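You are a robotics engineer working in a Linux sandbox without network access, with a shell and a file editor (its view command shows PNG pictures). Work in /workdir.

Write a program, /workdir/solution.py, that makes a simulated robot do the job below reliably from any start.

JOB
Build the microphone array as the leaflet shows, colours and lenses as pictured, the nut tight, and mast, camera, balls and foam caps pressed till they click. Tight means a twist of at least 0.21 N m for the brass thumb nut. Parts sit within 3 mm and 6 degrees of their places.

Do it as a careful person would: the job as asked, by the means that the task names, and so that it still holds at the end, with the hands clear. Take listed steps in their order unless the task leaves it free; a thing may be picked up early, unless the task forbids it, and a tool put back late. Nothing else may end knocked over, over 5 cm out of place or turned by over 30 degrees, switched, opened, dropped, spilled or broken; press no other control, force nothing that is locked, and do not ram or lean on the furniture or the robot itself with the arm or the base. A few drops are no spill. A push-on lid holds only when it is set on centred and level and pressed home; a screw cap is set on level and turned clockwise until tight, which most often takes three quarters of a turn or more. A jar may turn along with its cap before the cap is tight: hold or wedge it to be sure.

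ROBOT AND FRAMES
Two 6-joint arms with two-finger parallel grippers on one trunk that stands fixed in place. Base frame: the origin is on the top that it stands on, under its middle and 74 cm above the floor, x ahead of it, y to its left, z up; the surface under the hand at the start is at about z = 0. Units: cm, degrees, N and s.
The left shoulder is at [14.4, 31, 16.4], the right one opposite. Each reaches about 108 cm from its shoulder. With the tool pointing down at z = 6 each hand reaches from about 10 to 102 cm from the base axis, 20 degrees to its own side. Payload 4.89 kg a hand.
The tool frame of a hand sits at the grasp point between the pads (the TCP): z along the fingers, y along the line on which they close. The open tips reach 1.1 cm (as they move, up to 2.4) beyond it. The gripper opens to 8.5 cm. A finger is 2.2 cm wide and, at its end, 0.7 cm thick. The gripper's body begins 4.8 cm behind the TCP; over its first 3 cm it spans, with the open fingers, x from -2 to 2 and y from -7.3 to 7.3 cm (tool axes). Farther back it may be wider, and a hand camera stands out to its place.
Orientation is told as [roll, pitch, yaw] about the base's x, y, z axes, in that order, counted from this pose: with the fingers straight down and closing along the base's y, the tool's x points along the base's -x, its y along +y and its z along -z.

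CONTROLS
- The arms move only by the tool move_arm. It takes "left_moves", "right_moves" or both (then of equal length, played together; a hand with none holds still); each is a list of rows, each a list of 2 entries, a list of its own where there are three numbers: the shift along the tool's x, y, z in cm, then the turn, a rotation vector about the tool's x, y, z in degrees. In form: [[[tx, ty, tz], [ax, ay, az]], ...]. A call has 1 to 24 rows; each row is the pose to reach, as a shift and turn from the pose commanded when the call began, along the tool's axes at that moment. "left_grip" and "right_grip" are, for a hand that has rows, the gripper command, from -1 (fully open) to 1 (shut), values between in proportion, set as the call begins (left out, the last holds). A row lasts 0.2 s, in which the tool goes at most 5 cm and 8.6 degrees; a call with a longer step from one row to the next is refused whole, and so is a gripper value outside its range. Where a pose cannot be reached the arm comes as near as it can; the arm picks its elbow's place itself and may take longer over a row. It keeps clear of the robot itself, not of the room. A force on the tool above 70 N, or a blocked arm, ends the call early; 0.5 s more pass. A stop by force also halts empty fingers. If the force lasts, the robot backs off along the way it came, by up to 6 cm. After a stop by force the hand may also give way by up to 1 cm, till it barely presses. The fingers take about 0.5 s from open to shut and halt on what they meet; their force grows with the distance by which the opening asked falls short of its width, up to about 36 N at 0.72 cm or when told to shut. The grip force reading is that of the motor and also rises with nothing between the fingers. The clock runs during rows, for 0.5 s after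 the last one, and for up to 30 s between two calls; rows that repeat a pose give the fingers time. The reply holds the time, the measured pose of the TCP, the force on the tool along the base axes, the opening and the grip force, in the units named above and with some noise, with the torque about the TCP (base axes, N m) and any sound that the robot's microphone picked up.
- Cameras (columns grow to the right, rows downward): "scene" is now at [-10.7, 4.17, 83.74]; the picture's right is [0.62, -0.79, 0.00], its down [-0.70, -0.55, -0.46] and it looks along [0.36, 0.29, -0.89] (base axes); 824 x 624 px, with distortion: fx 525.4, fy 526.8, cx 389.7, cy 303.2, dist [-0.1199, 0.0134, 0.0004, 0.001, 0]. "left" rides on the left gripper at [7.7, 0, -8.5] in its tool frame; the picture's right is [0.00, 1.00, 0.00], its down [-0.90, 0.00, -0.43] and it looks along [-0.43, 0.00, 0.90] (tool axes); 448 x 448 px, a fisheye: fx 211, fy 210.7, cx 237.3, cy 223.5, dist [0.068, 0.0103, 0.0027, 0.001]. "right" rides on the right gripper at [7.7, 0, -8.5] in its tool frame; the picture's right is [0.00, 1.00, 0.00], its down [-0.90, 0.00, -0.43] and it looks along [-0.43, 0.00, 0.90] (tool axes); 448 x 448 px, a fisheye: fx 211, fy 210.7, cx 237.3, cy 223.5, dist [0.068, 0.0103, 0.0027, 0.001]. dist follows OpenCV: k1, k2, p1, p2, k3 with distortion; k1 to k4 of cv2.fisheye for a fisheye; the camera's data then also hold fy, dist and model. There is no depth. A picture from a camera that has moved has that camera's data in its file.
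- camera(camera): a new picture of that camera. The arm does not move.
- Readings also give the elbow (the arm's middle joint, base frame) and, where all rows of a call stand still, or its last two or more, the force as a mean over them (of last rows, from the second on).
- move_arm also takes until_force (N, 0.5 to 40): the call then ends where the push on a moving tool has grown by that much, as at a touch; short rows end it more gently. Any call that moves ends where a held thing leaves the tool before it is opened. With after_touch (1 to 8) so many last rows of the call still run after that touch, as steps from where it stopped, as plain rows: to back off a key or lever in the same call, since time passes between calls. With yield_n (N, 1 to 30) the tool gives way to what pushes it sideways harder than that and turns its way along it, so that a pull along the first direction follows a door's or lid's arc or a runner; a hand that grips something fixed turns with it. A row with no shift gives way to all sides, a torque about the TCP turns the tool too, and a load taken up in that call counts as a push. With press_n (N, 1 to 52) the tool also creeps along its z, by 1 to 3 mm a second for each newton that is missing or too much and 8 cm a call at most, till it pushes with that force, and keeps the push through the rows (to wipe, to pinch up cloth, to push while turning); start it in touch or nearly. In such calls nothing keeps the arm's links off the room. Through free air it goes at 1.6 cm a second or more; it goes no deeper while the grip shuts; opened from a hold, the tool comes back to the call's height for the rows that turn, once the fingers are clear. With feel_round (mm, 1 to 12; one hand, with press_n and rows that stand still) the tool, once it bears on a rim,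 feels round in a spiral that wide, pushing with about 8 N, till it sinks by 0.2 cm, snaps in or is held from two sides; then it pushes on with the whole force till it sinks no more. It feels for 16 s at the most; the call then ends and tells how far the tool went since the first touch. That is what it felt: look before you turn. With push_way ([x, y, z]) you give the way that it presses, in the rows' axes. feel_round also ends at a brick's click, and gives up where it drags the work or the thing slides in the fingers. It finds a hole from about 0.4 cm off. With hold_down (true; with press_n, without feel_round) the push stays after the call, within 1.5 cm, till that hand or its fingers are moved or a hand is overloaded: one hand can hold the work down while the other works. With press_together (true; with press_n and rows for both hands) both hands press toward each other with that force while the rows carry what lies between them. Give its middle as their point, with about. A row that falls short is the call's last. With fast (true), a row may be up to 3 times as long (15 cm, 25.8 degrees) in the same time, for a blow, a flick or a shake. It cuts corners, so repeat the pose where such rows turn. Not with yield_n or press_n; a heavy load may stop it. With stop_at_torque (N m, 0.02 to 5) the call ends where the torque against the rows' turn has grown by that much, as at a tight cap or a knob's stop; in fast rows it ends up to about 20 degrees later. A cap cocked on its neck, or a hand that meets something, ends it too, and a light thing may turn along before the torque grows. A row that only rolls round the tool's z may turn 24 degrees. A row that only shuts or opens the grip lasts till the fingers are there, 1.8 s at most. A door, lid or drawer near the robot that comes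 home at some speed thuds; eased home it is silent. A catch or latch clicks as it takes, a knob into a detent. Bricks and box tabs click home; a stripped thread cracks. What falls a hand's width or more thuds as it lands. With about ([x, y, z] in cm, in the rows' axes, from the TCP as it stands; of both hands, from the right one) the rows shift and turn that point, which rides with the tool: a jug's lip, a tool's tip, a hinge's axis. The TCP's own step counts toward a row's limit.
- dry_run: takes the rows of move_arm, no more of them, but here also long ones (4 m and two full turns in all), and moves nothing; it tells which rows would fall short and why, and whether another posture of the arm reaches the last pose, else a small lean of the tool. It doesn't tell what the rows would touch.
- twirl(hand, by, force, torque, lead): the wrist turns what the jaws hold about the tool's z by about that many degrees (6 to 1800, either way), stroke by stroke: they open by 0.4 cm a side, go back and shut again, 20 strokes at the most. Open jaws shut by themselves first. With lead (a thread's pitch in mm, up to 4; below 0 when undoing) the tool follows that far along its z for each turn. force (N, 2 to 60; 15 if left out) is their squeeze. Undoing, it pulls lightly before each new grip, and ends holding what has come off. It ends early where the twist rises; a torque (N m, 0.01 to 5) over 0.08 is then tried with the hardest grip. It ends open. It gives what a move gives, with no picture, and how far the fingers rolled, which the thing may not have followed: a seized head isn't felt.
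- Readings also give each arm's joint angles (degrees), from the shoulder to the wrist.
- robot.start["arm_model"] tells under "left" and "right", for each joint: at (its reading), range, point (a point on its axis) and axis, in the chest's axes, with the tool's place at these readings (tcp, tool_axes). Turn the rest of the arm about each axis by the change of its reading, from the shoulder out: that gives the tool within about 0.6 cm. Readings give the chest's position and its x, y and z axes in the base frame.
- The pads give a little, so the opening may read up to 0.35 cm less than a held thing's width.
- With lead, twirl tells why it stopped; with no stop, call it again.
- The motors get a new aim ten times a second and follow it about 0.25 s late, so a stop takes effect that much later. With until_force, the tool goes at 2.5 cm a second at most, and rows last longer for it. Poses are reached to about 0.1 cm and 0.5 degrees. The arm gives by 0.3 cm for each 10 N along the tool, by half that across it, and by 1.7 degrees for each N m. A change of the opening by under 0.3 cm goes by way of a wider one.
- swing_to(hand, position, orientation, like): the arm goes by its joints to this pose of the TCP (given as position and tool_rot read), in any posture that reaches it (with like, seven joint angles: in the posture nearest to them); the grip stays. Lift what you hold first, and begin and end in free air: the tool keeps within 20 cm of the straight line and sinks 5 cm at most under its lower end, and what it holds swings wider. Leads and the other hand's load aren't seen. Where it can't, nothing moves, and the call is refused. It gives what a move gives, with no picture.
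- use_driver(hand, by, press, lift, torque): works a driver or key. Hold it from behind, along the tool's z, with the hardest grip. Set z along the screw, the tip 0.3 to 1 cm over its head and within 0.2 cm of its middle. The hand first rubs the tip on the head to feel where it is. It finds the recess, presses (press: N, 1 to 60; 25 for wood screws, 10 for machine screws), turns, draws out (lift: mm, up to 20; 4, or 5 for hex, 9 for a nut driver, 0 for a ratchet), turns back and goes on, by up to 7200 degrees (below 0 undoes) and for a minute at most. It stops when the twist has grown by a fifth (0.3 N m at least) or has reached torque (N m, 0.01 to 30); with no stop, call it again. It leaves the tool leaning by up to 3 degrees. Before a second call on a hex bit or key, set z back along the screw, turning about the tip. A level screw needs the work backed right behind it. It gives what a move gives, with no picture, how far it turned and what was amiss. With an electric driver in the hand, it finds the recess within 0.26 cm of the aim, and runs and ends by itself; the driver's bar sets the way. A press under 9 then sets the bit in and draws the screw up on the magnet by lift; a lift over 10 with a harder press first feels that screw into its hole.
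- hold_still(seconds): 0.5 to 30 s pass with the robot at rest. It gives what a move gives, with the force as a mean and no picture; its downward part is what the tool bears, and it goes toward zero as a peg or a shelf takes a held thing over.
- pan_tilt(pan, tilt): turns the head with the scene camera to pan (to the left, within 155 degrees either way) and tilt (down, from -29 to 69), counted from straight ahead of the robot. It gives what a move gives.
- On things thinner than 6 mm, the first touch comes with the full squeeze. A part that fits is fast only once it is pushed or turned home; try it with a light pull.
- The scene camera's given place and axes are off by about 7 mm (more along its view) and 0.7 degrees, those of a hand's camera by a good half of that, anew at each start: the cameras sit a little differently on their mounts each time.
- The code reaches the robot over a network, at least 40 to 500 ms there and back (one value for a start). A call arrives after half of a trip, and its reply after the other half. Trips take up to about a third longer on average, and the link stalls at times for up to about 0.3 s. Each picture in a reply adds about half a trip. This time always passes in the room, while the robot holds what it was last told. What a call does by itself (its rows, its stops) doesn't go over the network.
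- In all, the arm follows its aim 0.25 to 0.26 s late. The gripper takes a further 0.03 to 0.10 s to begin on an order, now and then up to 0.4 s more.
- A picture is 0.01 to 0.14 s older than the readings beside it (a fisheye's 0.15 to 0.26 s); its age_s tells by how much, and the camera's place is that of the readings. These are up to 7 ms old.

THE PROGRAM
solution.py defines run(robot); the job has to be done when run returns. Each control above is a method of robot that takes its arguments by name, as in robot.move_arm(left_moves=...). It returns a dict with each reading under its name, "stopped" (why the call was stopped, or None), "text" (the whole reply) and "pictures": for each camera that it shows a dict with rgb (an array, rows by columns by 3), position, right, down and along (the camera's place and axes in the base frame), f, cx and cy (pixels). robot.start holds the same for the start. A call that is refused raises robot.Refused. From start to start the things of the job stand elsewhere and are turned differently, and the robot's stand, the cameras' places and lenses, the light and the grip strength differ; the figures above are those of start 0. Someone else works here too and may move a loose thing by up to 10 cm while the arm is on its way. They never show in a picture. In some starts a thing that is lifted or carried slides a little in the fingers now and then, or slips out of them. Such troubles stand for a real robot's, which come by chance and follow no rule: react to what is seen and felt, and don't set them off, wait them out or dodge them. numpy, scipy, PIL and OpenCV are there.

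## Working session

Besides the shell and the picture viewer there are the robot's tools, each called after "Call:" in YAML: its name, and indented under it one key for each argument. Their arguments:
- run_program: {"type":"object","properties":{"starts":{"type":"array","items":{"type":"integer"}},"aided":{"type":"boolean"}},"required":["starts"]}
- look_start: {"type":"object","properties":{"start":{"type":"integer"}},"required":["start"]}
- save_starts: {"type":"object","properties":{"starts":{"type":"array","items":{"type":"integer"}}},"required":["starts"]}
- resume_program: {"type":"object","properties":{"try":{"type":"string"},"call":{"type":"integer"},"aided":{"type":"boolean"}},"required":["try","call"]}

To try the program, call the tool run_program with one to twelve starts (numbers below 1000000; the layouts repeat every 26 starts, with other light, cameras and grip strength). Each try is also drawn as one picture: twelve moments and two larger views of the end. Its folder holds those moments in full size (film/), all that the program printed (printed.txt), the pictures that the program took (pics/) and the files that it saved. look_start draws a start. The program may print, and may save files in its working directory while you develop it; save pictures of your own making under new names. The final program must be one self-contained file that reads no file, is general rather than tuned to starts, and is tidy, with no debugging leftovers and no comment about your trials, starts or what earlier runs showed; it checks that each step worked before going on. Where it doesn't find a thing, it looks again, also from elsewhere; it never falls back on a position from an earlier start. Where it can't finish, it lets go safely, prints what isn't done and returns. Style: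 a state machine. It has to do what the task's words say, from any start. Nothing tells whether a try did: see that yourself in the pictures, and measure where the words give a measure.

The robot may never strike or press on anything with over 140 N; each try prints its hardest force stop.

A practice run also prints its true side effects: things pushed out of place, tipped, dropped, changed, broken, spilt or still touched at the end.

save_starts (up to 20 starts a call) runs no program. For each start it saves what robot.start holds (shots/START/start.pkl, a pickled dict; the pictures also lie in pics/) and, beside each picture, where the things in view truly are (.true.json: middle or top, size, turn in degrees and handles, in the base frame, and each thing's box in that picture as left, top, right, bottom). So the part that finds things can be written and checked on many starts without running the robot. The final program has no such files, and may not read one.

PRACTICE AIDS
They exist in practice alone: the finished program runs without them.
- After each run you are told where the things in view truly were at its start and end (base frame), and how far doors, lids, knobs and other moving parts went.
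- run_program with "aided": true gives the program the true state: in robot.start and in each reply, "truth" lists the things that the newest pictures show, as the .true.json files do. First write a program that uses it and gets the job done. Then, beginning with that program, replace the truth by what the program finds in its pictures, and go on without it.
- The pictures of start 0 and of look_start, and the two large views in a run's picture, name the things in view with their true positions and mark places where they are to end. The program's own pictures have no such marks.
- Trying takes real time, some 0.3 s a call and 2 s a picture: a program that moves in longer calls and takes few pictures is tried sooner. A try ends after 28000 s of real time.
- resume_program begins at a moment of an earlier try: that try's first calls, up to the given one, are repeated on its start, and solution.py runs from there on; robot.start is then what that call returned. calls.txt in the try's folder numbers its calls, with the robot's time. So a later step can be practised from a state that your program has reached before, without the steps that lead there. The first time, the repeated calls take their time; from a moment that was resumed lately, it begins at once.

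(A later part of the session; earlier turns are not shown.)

Call:
run_program:
  starts: [2,3,4,5,6,7,9,10,12,13,14]
  aided: true

```text
start 2: the program ran to its end; ended at 163 s after 89 calls; force stops 0; side effects: none; picture: runs/020_start2/film.png
truly, at the start (base frame, cm): array base middle [29.1, 40.2, 3.4], turned -85.0 degrees; white cross middle [23.5, 60.5, 0.4], turned 3.0 degrees; rubber mount middle [16.9, 36.6, 0.9], turned -75.0 degrees; red pencil microphone middle [32.3, 12.1, 3.7], turned -103.0 degrees; rubber mount middle [27.5, 28.6, 0.9], turned -100.0 degrees; yellow pencil microphone middle [34.7, 22.3, 3.7], turned -103.0 degrees; rubber mount middle [23.8, 13.7, 0.9], turned -82.0 degrees; green pencil microphone middle [31.1, 7.1, 3.7], turned -103.0 degrees; rubber mount middle [25.1, 8.0, 0.9], turned -92.0 degrees; blue pencil microphone middle [33.5, 17.2, 3.7], turned -103.0 degrees; square mast middle [15.3, 73.7, 5.3], turned -89.0 degrees; brass thumb nut middle [23.0, 75.5, 0.8], turned -128.0 degrees; stereo camera middle [36.9, 71.3, 1.7], turned -118.0 degrees; round foam cap middle [14.4, 30.4, 1.9], turned -72.0 degrees; round foam cap middle [17.1, 22.5, 1.9], turned -97.0 degrees; round foam cap middle [24.3, 18.8, 1.9], turned -91.0 degrees
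truly, at the end (base frame, cm): array base middle [29.1, 40.2, 3.4], turned -85.0 degrees; white cross middle [23.5, 60.5, 0.4], turned 3.0 degrees; rubber mount middle [16.9, 36.6, 0.9], turned -75.0 degrees; red pencil microphone middle [32.3, 12.1, 3.7], turned -103.0 degrees; rubber mount middle [27.5, 28.6, 0.9], turned -100.0 degrees; yellow pencil microphone middle [34.7, 22.3, 3.7], turned -103.0 degrees; rubber mount middle [23.8, 13.7, 0.9], turned -82.0 degrees; green pencil microphone middle [31.1, 7.1, 3.7], turned -103.0 degrees; rubber mount middle [25.1, 8.0, 0.9], turned -92.0 degrees; blue pencil microphone middle [33.5, 17.2, 3.7], turned -103.0 degrees; square mast middle [15.3, 73.7, 5.3], turned -89.0 degrees; brass thumb nut middle [23.0, 75.5, 0.8], turned -128.0 degrees; stereo camera middle [36.9, 71.3, 1.7], turned -118.0 degrees; round foam cap middle [14.4, 30.4, 1.9], turned -72.0 degrees; round foam cap middle [17.1, 22.5, 1.9], turned -97.0 degrees; round foam cap middle [24.3, 18.8, 1.9], turned -91.0 degrees
grip 17.0

start 3: the program ran to its end; ended at 159 s after 89 calls; force stops 0; side effects: none; picture: runs/020_start3/film.png
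truly, at the start (base frame, cm): array base middle [22.7, 41.5, 3.4], turned -99.0 degrees; white cross middle [28.5, 60.4, 0.4], turned 4.0 degrees; rubber mount middle [13.7, 26.5, 0.9], turned -110.0 degrees; red pencil microphone middle [31.3, 12.4, 3.7], turned -94.0 degrees; rubber mount middle [34.7, 31.0, 0.9], turned -62.0 degrees; yellow pencil microphone middle [32.0, 22.8, 3.7], turned -94.0 degrees; rubber mount middle [13.0, 17.0, 0.9], turned -84.0 degrees; green pencil microphone middle [31.0, 7.2, 3.7], turned -94.0 degrees; rubber mount middle [37.9, 5.8, 0.9], turned -79.0 degrees; blue pencil microphone middle [31.7, 17.6, 3.7], turned -94.0 degrees; square mast middle [12.1, 76.4, 5.3], turned -115.0 degrees; brass thumb nut middle [17.1, 74.0, 0.8], turned -87.0 degrees; stereo camera middle [43.0, 67.0, 1.7], turned -82.0 degrees; round foam cap middle [19.3, 29.1, 1.9], turned -57.0 degrees; round foam cap middle [19.3, 22.0, 1.9], turned -96.0 degrees; round foam cap middle [20.4, 13.5, 1.9], turned -56.0 degrees
truly, at the end (base frame, cm): array base middle [22.7, 41.5, 3.4], turned -99.0 degrees; white cross middle [28.5, 60.4, 0.4], turned 4.0 degrees; rubber mount middle [13.7, 26.5, 0.9], turned -110.0 degrees; red pencil microphone middle [31.3, 12.4, 3.7], turned -94.0 degrees; rubber mount middle [34.7, 31.0, 0.9], turned -62.0 degrees; yellow pencil microphone middle [32.0, 22.8, 3.7], turned -94.0 degrees; rubber mount middle [13.0, 17.0, 0.9], turned -84.0 degrees; green pencil microphone middle [31.0, 7.2, 3.7], turned -94.0 degrees; rubber mount middle [37.9, 5.8, 0.9], turned -79.0 degrees; blue pencil microphone middle [31.7, 17.6, 3.7], turned -94.0 degrees; square mast middle [12.1, 76.4, 5.3], turned -115.0 degrees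; brass thumb nut middle [17.1, 74.0, 0.8], turned -87.0 degrees; stereo camera middle [43.0, 67.0, 1.7], turned -82.0 degrees; round foam cap middle [19.3, 29.1, 1.9], turned -57.0 degrees; round foam cap middle [19.3, 22.0, 1.9], turned -96.0 degrees; round foam cap middle [20.4, 13.5, 1.9], turned -56.0 degrees
grip 26.4

start 4: the program ran to its end; ended at 164 s after 89 calls; force stops 0; side effects: none; picture: runs/020_start4/film.png
truly, at the start (base frame, cm): array base middle [23.4, 37.9, 3.4], turned -89.0 degrees; white cross middle [23.6, 61.1, 0.4], turned -4.0 degrees; rubber mount middle [24.7, 24.8, 0.9], turned -88.0 degrees; red pencil microphone middle [31.3, 15.7, 3.7], turned -87.0 degrees; rubber mount middle [25.5, 20.3, 0.9], turned -90.0 degrees; yellow pencil microphone middle [30.7, 26.1, 3.7], turned -87.0 degrees; rubber mount middle [24.7, 15.6, 0.9], turned -94.0 degrees; green pencil microphone middle [31.6, 10.5, 3.7], turned -87.0 degrees; rubber mount middle [23.6, 5.9, 0.9], turned -90.0 degrees; blue pencil microphone middle [31.0, 20.9, 3.7], turned -87.0 degrees; square mast middle [10.5, 61.9, 5.3], turned -120.0 degrees; brass thumb nut middle [16.7, 75.9, 0.8], turned -118.0 degrees; stereo camera middle [40.9, 64.7, 1.7], turned -95.0 degrees; round foam cap middle [9.8, 27.8, 1.9], turned -116.0 degrees; round foam cap middle [18.6, 24.7, 1.9], turned -109.0 degrees; round foam cap middle [12.5, 20.9, 1.9], turned -69.0 degrees
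truly, at the end (base frame, cm): array base middle [23.4, 37.9, 3.4], turned -89.0 degrees; white cross middle [23.6, 61.1, 0.4], turned -4.0 degrees; rubber mount middle [24.7, 24.8, 0.9], turned -88.0 degrees; red pencil microphone middle [31.3, 15.7, 3.7], turned -87.0 degrees; rubber mount middle [25.5, 20.3, 0.9], turned -90.0 degrees; yellow pencil microphone middle [30.7, 26.1, 3.7], turned -87.0 degrees; rubber mount middle [24.7, 15.6, 0.9], turned -94.0 degrees; green pencil microphone middle [31.6, 10.5, 3.7], turned -87.0 degrees; rubber mount middle [23.6, 5.9, 0.9], turned -90.0 degrees; blue pencil microphone middle [31.0, 20.9, 3.7], turned -87.0 degrees; square mast middle [10.5, 61.9, 5.3], turned -120.0 degrees; brass thumb nut middle [16.7, 75.9, 0.8], turned -118.0 degrees; stereo camera middle [40.9, 64.7, 1.7], turned -95.0 degrees; round foam cap middle [9.8, 27.8, 1.9], turned -116.0 degrees; round foam cap middle [18.6, 24.7, 1.9], turned -109.0 degrees; round foam cap middle [12.5, 20.9, 1.9], turned -69.0 degrees
grip 31.0

start 5: the program ran to its end; ended at 205 s after 89 calls; force stops 0; side effects: none; picture: runs/020_start5/film.png
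truly, at the start (base frame, cm): array base middle [28.0, 37.8, 3.4], turned -93.0 degrees; white cross middle [22.5, 58.9, 0.4], turned 3.0 degrees; rubber mount middle [13.7, 28.9, 0.9], turned -79.0 degrees; red pencil microphone middle [33.6, 14.7, 3.7], turned -90.0 degrees; rubber mount middle [26.5, 24.7, 0.9], turned -82.0 degrees; yellow pencil microphone middle [33.6, 25.1, 3.7], turned -90.0 degrees; rubber mount middle [25.3, 15.2, 0.9], turned -74.0 degrees; green pencil microphone middle [33.5, 9.5, 3.7], turned -90.0 degrees; rubber mount middle [25.0, 6.6, 0.9], turned -95.0 degrees; blue pencil microphone middle [33.6, 19.9, 3.7], turned -90.0 degrees; square mast middle [7.9, 65.9, 5.3], turned -105.0 degrees; brass thumb nut middle [27.9, 73.2, 0.8], turned -72.0 degrees; stereo camera middle [40.0, 67.5, 1.7], turned -76.0 degrees; round foam cap middle [20.5, 26.3, 1.9], turned -101.0 degrees; round foam cap middle [8.9, 21.2, 1.9], turned -76.0 degrees; round foam cap middle [14.4, 16.2, 1.9], turned -87.0 degrees
truly, at the end (base frame, cm): array base middle [28.0, 37.8, 3.4], turned -93.0 degrees; white cross middle [22.5, 58.9, 0.4], turned 3.0 degrees; rubber mount middle [13.7, 28.9, 0.9], turned -79.0 degrees; red pencil microphone middle [33.6, 14.7, 3.7], turned -90.0 degrees; rubber mount middle [26.5, 24.7, 0.9], turned -82.0 degrees; yellow pencil microphone middle [33.6, 25.1, 3.7], turned -90.0 degrees; rubber mount middle [25.3, 15.2, 0.9], turned -74.0 degrees; green pencil microphone middle [33.5, 9.5, 3.7], turned -90.0 degrees; rubber mount middle [25.0, 6.6, 0.9], turned -95.0 degrees; blue pencil microphone middle [33.6, 19.9, 3.7], turned -90.0 degrees; square mast middle [7.9, 65.9, 5.3], turned -105.0 degrees; brass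 thumb nut middle [27.9, 73.2, 0.8], turned -72.0 degrees; stereo camera middle [40.0, 67.5, 1.7], turned -76.0 degrees; round foam cap middle [20.5, 26.3, 1.9], turned -101.0 degrees; round foam cap middle [8.9, 21.2, 1.9], turned -76.0 degrees; round foam cap middle [14.4, 16.2, 1.9], turned -87.0 degrees
grip 24.4

start 6: the program ran to its end; ended at 171 s after 89 calls; force stops 0; side effects: none; picture: runs/020_start6/film.png
truly, at the start (base frame, cm): array base middle [27.8, 40.5, 3.4], turned -90.0 degrees; white cross middle [23.5, 61.5, 0.4], turned 4.0 degrees; rubber mount middle [16.5, 31.9, 0.9], turned -70.0 degrees; red pencil microphone middle [32.7, 16.5, 3.7], turned -90.0 degrees; rubber mount middle [25.2, 28.6, 0.9], turned -94.0 degrees; yellow pencil microphone middle [32.7, 26.9, 3.7], turned -90.0 degrees; rubber mount middle [24.7, 22.0, 0.9], turned -106.0 degrees; green pencil microphone middle [32.7, 11.3, 3.7], turned -90.0 degrees; rubber mount middle [14.0, 14.4, 0.9], turned -95.0 degrees; blue pencil microphone middle [32.7, 21.7, 3.7], turned -90.0 degrees; square mast middle [11.1, 64.2, 5.3], turned -68.0 degrees; brass thumb nut middle [18.5, 75.0, 0.8], turned -113.0 degrees; stereo camera middle [44.6, 73.6, 1.7], turned -95.0 degrees; round foam cap middle [10.0, 30.7, 1.9], turned -84.0 degrees; round foam cap middle [16.0, 20.4, 1.9], turned -73.0 degrees; round foam cap middle [10.6, 25.4, 1.9], turned -62.0 degrees
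truly, at the end (base frame, cm): array base middle [27.8, 40.5, 3.4], turned -90.0 degrees; white cross middle [23.5, 61.5, 0.4], turned 4.0 degrees; rubber mount middle [16.5, 31.9, 0.9], turned -70.0 degrees; red pencil microphone middle [32.7, 16.5, 3.7], turned -90.0 degrees; rubber mount middle [25.2, 28.6, 0.9], turned -94.0 degrees; yellow pencil microphone middle [32.7, 26.9, 3.7], turned -90.0 degrees; rubber mount middle [24.7, 22.0, 0.9], turned -106.0 degrees; green pencil microphone middle [32.7, 11.3, 3.7], turned -90.0 degrees; rubber mount middle [14.0, 14.4, 0.9], turned -95.0 degrees; blue pencil microphone middle [32.7, 21.7, 3.7], turned -90.0 degrees; square mast middle [11.1, 64.2, 5.3], turned -68.0 degrees; brass thumb nut middle [18.5, 75.0, 0.8], turned -113.0 degrees; stereo camera middle [44.6, 73.6, 1.7], turned -95.0 degrees; round foam cap middle [10.0, 30.7, 1.9], turned -84.0 degrees; round foam cap middle [16.0, 20.4, 1.9], turned -73.0 degrees; round foam cap middle [10.6, 25.4, 1.9], turned -62.0 degrees
grip 20.7

start 7: the program ran to its end; ended at 169 s after 89 calls; force stops 0; side effects: none; picture: runs/020_start7/film.png
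truly, at the start (base frame, cm): array base middle [24.4, 39.4, 3.4], turned -99.0 degrees; white cross middle [21.9, 58.9, 0.4], turned 0.0 degrees; rubber mount middle [26.3, 25.3, 0.9], turned -90.0 degrees; red pencil microphone middle [31.9, 12.3, 3.7], turned -93.0 degrees; rubber mount middle [24.7, 20.2, 0.9], turned -88.0 degrees; yellow pencil microphone middle [32.4, 22.6, 3.7], turned -93.0 degrees; rubber mount middle [25.5, 14.9, 0.9], turned -93.0 degrees; green pencil microphone middle [31.7, 7.1, 3.7], turned -93.0 degrees; rubber mount middle [12.7, 12.4, 0.9], turned -70.0 degrees; blue pencil microphone middle [32.2, 17.4, 3.7], turned -93.0 degrees; square mast middle [12.9, 74.5, 5.3], turned -84.0 degrees; brass thumb nut middle [22.8, 73.6, 0.8], turned -107.0 degrees; stereo camera middle [38.1, 71.6, 1.7], turned -128.0 degrees; round foam cap middle [19.6, 26.4, 1.9], turned -67.0 degrees; round foam cap middle [19.7, 19.8, 1.9], turned -72.0 degrees; round foam cap middle [17.7, 14.8, 1.9], turned -94.0 degrees
truly, at the end (base frame, cm): array base middle [24.4, 39.4, 3.4], turned -99.0 degrees; white cross middle [21.9, 58.9, 0.4], turned 0.0 degrees; rubber mount middle [26.3, 25.3, 0.9], turned -90.0 degrees; red pencil microphone middle [31.9, 12.3, 3.7], turned -93.0 degrees; rubber mount middle [24.7, 20.2, 0.9], turned -88.0 degrees; yellow pencil microphone middle [32.4, 22.6, 3.7], turned -93.0 degrees; rubber mount middle [25.5, 14.9, 0.9], turned -93.0 degrees; green pencil microphone middle [31.7, 7.1, 3.7], turned -93.0 degrees; rubber mount middle [12.7, 12.4, 0.9], turned -70.0 degrees; blue pencil microphone middle [32.2, 17.4, 3.7], turned -93.0 degrees; square mast middle [12.9, 74.5, 5.3], turned -84.0 degrees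; brass thumb nut middle [22.8, 73.6, 0.8], turned -107.0 degrees; stereo camera middle [38.1, 71.6, 1.7], turned -128.0 degrees; round foam cap middle [19.6, 26.4, 1.9], turned -67.0 degrees; round foam cap middle [19.7, 19.8, 1.9], turned -72.0 degrees; round foam cap middle [17.7, 14.8, 1.9], turned -94.0 degrees
grip 32.9

start 9: the program ran to its end; ended at 169 s after 89 calls; force stops 0; side effects: none; picture: runs/020_start9/film.png
truly, at the start (base frame, cm): array base middle [25.9, 41.4, 3.4], turned -82.0 degrees; white cross middle [27.6, 60.1, 0.4], turned 0.0 degrees; rubber mount middle [13.6, 27.4, 0.9], turned -59.0 degrees; red pencil microphone middle [36.1, 17.2, 3.7], turned -81.0 degrees; rubber mount middle [26.4, 20.4, 0.9], turned -95.0 degrees; yellow pencil microphone middle [34.5, 27.5, 3.7], turned -81.0 degrees; rubber mount middle [25.5, 15.7, 0.9], turned -96.0 degrees; green pencil microphone middle [36.9, 12.1, 3.7], turned -81.0 degrees; rubber mount middle [28.3, 6.8, 0.9], turned -88.0 degrees; blue pencil microphone middle [35.3, 22.4, 3.7], turned -81.0 degrees; square mast middle [10.5, 60.0, 5.3], turned -121.0 degrees; brass thumb nut middle [22.9, 77.7, 0.8], turned -113.0 degrees; stereo camera middle [29.2, 75.7, 1.7], turned -88.0 degrees; round foam cap middle [22.9, 28.2, 1.9], turned -104.0 degrees; round foam cap middle [17.2, 21.4, 1.9], turned -116.0 degrees; round foam cap middle [5.9, 22.1, 1.9], turned -119.0 degrees
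truly, at the end (base frame, cm): array base middle [25.9, 41.4, 3.4], turned -82.0 degrees; white cross middle [27.6, 60.1, 0.4], turned 0.0 degrees; rubber mount middle [13.6, 27.4, 0.9], turned -59.0 degrees; red pencil microphone middle [36.1, 17.2, 3.7], turned -81.0 degrees; rubber mount middle [26.4, 20.4, 0.9], turned -95.0 degrees; yellow pencil microphone middle [34.5, 27.5, 3.7], turned -81.0 degrees; rubber mount middle [25.5, 15.7, 0.9], turned -96.0 degrees; green pencil microphone middle [36.9, 12.1, 3.7], turned -81.0 degrees; rubber mount middle [28.3, 6.8, 0.9], turned -88.0 degrees; blue pencil microphone middle [35.3, 22.4, 3.7], turned -81.0 degrees; square mast middle [10.5, 60.0, 5.3], turned -121.0 degrees; brass thumb nut middle [22.9, 77.7, 0.8], turned -113.0 degrees; stereo camera middle [29.2, 75.7, 1.7], turned -88.0 degrees; round foam cap middle [22.9, 28.2, 1.9], turned -104.0 degrees; round foam cap middle [17.2, 21.4, 1.9], turned -116.0 degrees; round foam cap middle [5.9, 22.1, 1.9], turned -119.0 degrees
grip 20.9

start 10: the program ran to its end; ended at 173 s after 89 calls; force stops 0; side effects: none; picture: runs/020_start10/film.png
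truly, at the start (base frame, cm): array base middle [21.8, 40.0, 3.4], turned -82.0 degrees; white cross middle [28.8, 60.2, 0.4], turned 3.0 degrees; rubber mount middle [30.0, 27.4, 0.9], turned -63.0 degrees; red pencil microphone middle [37.3, 16.8, 3.7], turned -89.0 degrees; rubber mount middle [26.3, 19.7, 0.9], turned -76.0 degrees; yellow pencil microphone middle [37.2, 27.2, 3.7], turned -89.0 degrees; rubber mount middle [25.2, 14.1, 0.9], turned -74.0 degrees; green pencil microphone middle [37.3, 11.6, 3.7], turned -89.0 degrees; rubber mount middle [30.6, 14.1, 0.9], turned -121.0 degrees; blue pencil microphone middle [37.2, 22.0, 3.7], turned -89.0 degrees; square mast middle [13.3, 67.5, 5.3], turned -54.0 degrees; brass thumb nut middle [14.7, 72.6, 0.8], turned -68.0 degrees; stereo camera middle [26.2, 78.9, 1.7], turned -68.0 degrees; round foam cap middle [24.1, 26.0, 1.9], turned -88.0 degrees; round foam cap middle [11.2, 20.7, 1.9], turned -66.0 degrees; round foam cap middle [20.0, 20.2, 1.9], turned -108.0 degrees
truly, at the end (base frame, cm): array base middle [21.8, 40.0, 3.4], turned -82.0 degrees; white cross middle [28.8, 60.2, 0.4], turned 3.0 degrees; rubber mount middle [30.0, 27.4, 0.9], turned -63.0 degrees; red pencil microphone middle [37.3, 16.8, 3.7], turned -89.0 degrees; rubber mount middle [26.3, 19.7, 0.9], turned -76.0 degrees; yellow pencil microphone middle [37.2, 27.2, 3.7], turned -89.0 degrees; rubber mount middle [25.2, 14.1, 0.9], turned -74.0 degrees; green pencil microphone middle [37.3, 11.6, 3.7], turned -89.0 degrees; rubber mount middle [30.6, 14.1, 0.9], turned -121.0 degrees; blue pencil microphone middle [37.2, 22.0, 3.7], turned -89.0 degrees; square mast middle [13.3, 67.5, 5.3], turned -54.0 degrees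; brass thumb nut middle [14.7, 72.6, 0.8], turned -68.0 degrees; stereo camera middle [26.2, 78.9, 1.7], turned -68.0 degrees; round foam cap middle [24.1, 26.0, 1.9], turned -88.0 degrees; round foam cap middle [11.2, 20.7, 1.9], turned -66.0 degrees; round foam cap middle [20.0, 20.2, 1.9], turned -108.0 degrees
grip 28.0

start 12: the program ran to its end; ended at 165 s after 89 calls; force stops 0; side effects: none; picture: runs/020_start12/film.png
truly, at the start (base frame, cm): array base middle [22.4, 40.3, 3.4], turned -106.0 degrees; white cross middle [26.8, 60.3, 0.4], turned 1.0 degrees; rubber mount middle [24.0, 25.7, 0.9], turned -74.0 degrees; red pencil microphone middle [31.7, 15.4, 3.7], turned -88.0 degrees; rubber mount middle [25.5, 20.3, 0.9], turned -90.0 degrees; yellow pencil microphone middle [31.2, 25.8, 3.7], turned -88.0 degrees; rubber mount middle [25.0, 13.4, 0.9], turned -99.0 degrees; green pencil microphone middle [31.9, 10.2, 3.7], turned -88.0 degrees; rubber mount middle [25.3, 8.3, 0.9], turned -89.0 degrees; blue pencil microphone middle [31.4, 20.6, 3.7], turned -88.0 degrees; square mast middle [9.2, 72.5, 5.3], turned -66.0 degrees; brass thumb nut middle [13.1, 60.4, 0.8], turned -53.0 degrees; stereo camera middle [22.2, 78.1, 1.7], turned -53.0 degrees; round foam cap middle [14.0, 27.5, 1.9], turned -94.0 degrees; round foam cap middle [8.2, 26.6, 1.9], turned -72.0 degrees; round foam cap middle [12.4, 11.6, 1.9], turned -112.0 degrees
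truly, at the end (base frame, cm): array base middle [22.4, 40.3, 3.4], turned -106.0 degrees; white cross middle [26.8, 60.3, 0.4], turned 1.0 degrees; rubber mount middle [24.0, 25.7, 0.9], turned -74.0 degrees; red pencil microphone middle [31.7, 15.4, 3.7], turned -88.0 degrees; rubber mount middle [25.5, 20.3, 0.9], turned -90.0 degrees; yellow pencil microphone middle [31.2, 25.8, 3.7], turned -88.0 degrees; rubber mount middle [25.0, 13.4, 0.9], turned -99.0 degrees; green pencil microphone middle [31.9, 10.2, 3.7], turned -88.0 degrees; rubber mount middle [25.3, 8.3, 0.9], turned -89.0 degrees; blue pencil microphone middle [31.4, 20.6, 3.7], turned -88.0 degrees; square mast middle [9.2, 72.5, 5.3], turned -66.0 degrees; brass thumb nut middle [13.1, 60.4, 0.8], turned -53.0 degrees; stereo camera middle [22.2, 78.1, 1.7], turned -53.0 degrees; round foam cap middle [14.0, 27.5, 1.9], turned -94.0 degrees; round foam cap middle [8.2, 26.6, 1.9], turned -72.0 degrees; round foam cap middle [12.4, 11.6, 1.9], turned -112.0 degrees
grip 31.0

start 13: the program ran to its end; ended at 189 s after 89 calls; force stops 0; side effects: none; picture: runs/020_start13/film.png
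truly, at the start (base frame, cm): array base middle [21.8, 40.0, 3.4], turned -65.0 degrees; white cross middle [25.6, 60.0, 0.4], turned 1.0 degrees; rubber mount middle [24.5, 26.3, 0.9], turned -83.0 degrees; red pencil microphone middle [32.8, 13.0, 3.7], turned -80.0 degrees; rubber mount middle [24.2, 19.6, 0.9], turned -98.0 degrees; yellow pencil microphone middle [31.0, 23.2, 3.7], turned -80.0 degrees; rubber mount middle [23.9, 13.3, 0.9], turned -82.0 degrees; green pencil microphone middle [33.7, 7.9, 3.7], turned -80.0 degrees; rubber mount middle [25.3, 7.2, 0.9], turned -84.0 degrees; blue pencil microphone middle [31.9, 18.1, 3.7], turned -80.0 degrees; square mast middle [8.6, 70.2, 5.3], turned -88.0 degrees; brass thumb nut middle [23.1, 74.2, 0.8], turned -77.0 degrees; stereo camera middle [32.3, 79.4, 1.7], turned -113.0 degrees; round foam cap middle [15.1, 25.5, 1.9], turned -102.0 degrees; round foam cap middle [16.9, 19.8, 1.9], turned -87.0 degrees; round foam cap middle [9.6, 17.0, 1.9], turned -99.0 degrees
truly, at the end (base frame, cm): array base middle [21.8, 40.0, 3.4], turned -65.0 degrees; white cross middle [25.6, 60.0, 0.4], turned 1.0 degrees; rubber mount middle [24.5, 26.3, 0.9], turned -83.0 degrees; red pencil microphone middle [32.8, 13.0, 3.7], turned -80.0 degrees; rubber mount middle [24.2, 19.6, 0.9], turned -98.0 degrees; yellow pencil microphone middle [31.0, 23.2, 3.7], turned -80.0 degrees; rubber mount middle [23.9, 13.3, 0.9], turned -82.0 degrees; green pencil microphone middle [33.7, 7.9, 3.7], turned -80.0 degrees; rubber mount middle [25.3, 7.2, 0.9], turned -84.0 degrees; blue pencil microphone middle [31.9, 18.1, 3.7], turned -80.0 degrees; square mast middle [8.6, 70.2, 5.3], turned -88.0 degrees; brass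 thumb nut middle [23.1, 74.2, 0.8], turned -77.0 degrees; stereo camera middle [32.3, 79.4, 1.7], turned -113.0 degrees; round foam cap middle [15.1, 25.5, 1.9], turned -102.0 degrees; round foam cap middle [16.9, 19.8, 1.9], turned -87.0 degrees; round foam cap middle [9.6, 17.0, 1.9], turned -99.0 degrees
grip 30.9

start 14: the program ran to its end; ended at 201 s after 89 calls; force stops 0; side effects: none; picture: runs/020_start14/film.png
truly, at the start (base frame, cm): array base middle [27.9, 40.0, 3.4], turned -66.0 degrees; white cross middle [19.7, 60.0, 0.4], turned -1.0 degrees; rubber mount middle [23.9, 25.6, 0.9], turned -95.0 degrees; red pencil microphone middle [33.3, 13.7, 3.7], turned -84.0 degrees; rubber mount middle [24.3, 18.9, 0.9], turned -96.0 degrees; yellow pencil microphone middle [32.3, 24.0, 3.7], turned -84.0 degrees; rubber mount middle [25.9, 14.0, 0.9], turned -80.0 degrees; green pencil microphone middle [33.8, 8.5, 3.7], turned -84.0 degrees; rubber mount middle [25.7, 7.6, 0.9], turned -94.0 degrees; blue pencil microphone middle [32.8, 18.8, 3.7], turned -84.0 degrees; square mast middle [16.7, 72.8, 5.3], turned -75.0 degrees; brass thumb nut middle [27.7, 77.2, 0.8], turned -98.0 degrees; stereo camera middle [35.0, 67.4, 1.7], turned -120.0 degrees; round foam cap middle [10.2, 30.7, 1.9], turned -82.0 degrees; round foam cap middle [16.0, 21.5, 1.9], turned -101.0 degrees; round foam cap middle [14.5, 14.9, 1.9], turned -66.0 degrees
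truly, at the end (base frame, cm): array base middle [27.9, 40.0, 3.4], turned -66.0 degrees; white cross middle [19.7, 60.0, 0.4], turned -1.0 degrees; rubber mount middle [23.9, 25.6, 0.9], turned -95.0 degrees; red pencil microphone middle [33.3, 13.7, 3.7], turned -84.0 degrees; rubber mount middle [24.3, 18.9, 0.9], turned -96.0 degrees; yellow pencil microphone middle [32.3, 24.0, 3.7], turned -84.0 degrees; rubber mount middle [25.9, 14.0, 0.9], turned -80.0 degrees; green pencil microphone middle [33.8, 8.5, 3.7], turned -84.0 degrees; rubber mount middle [25.7, 7.6, 0.9], turned -94.0 degrees; blue pencil microphone middle [32.8, 18.8, 3.7], turned -84.0 degrees; square mast middle [16.7, 72.8, 5.3], turned -75.0 degrees; brass thumb nut middle [27.7, 77.2, 0.8], turned -98.0 degrees; stereo camera middle [35.0, 67.4, 1.7], turned -120.0 degrees; round foam cap middle [10.2, 30.7, 1.9], turned -82.0 degrees; round foam cap middle [16.0, 21.5, 1.9], turned -101.0 degrees; round foam cap middle [14.5, 14.9, 1.9], turned -66.0 degrees
grip 23.8
```

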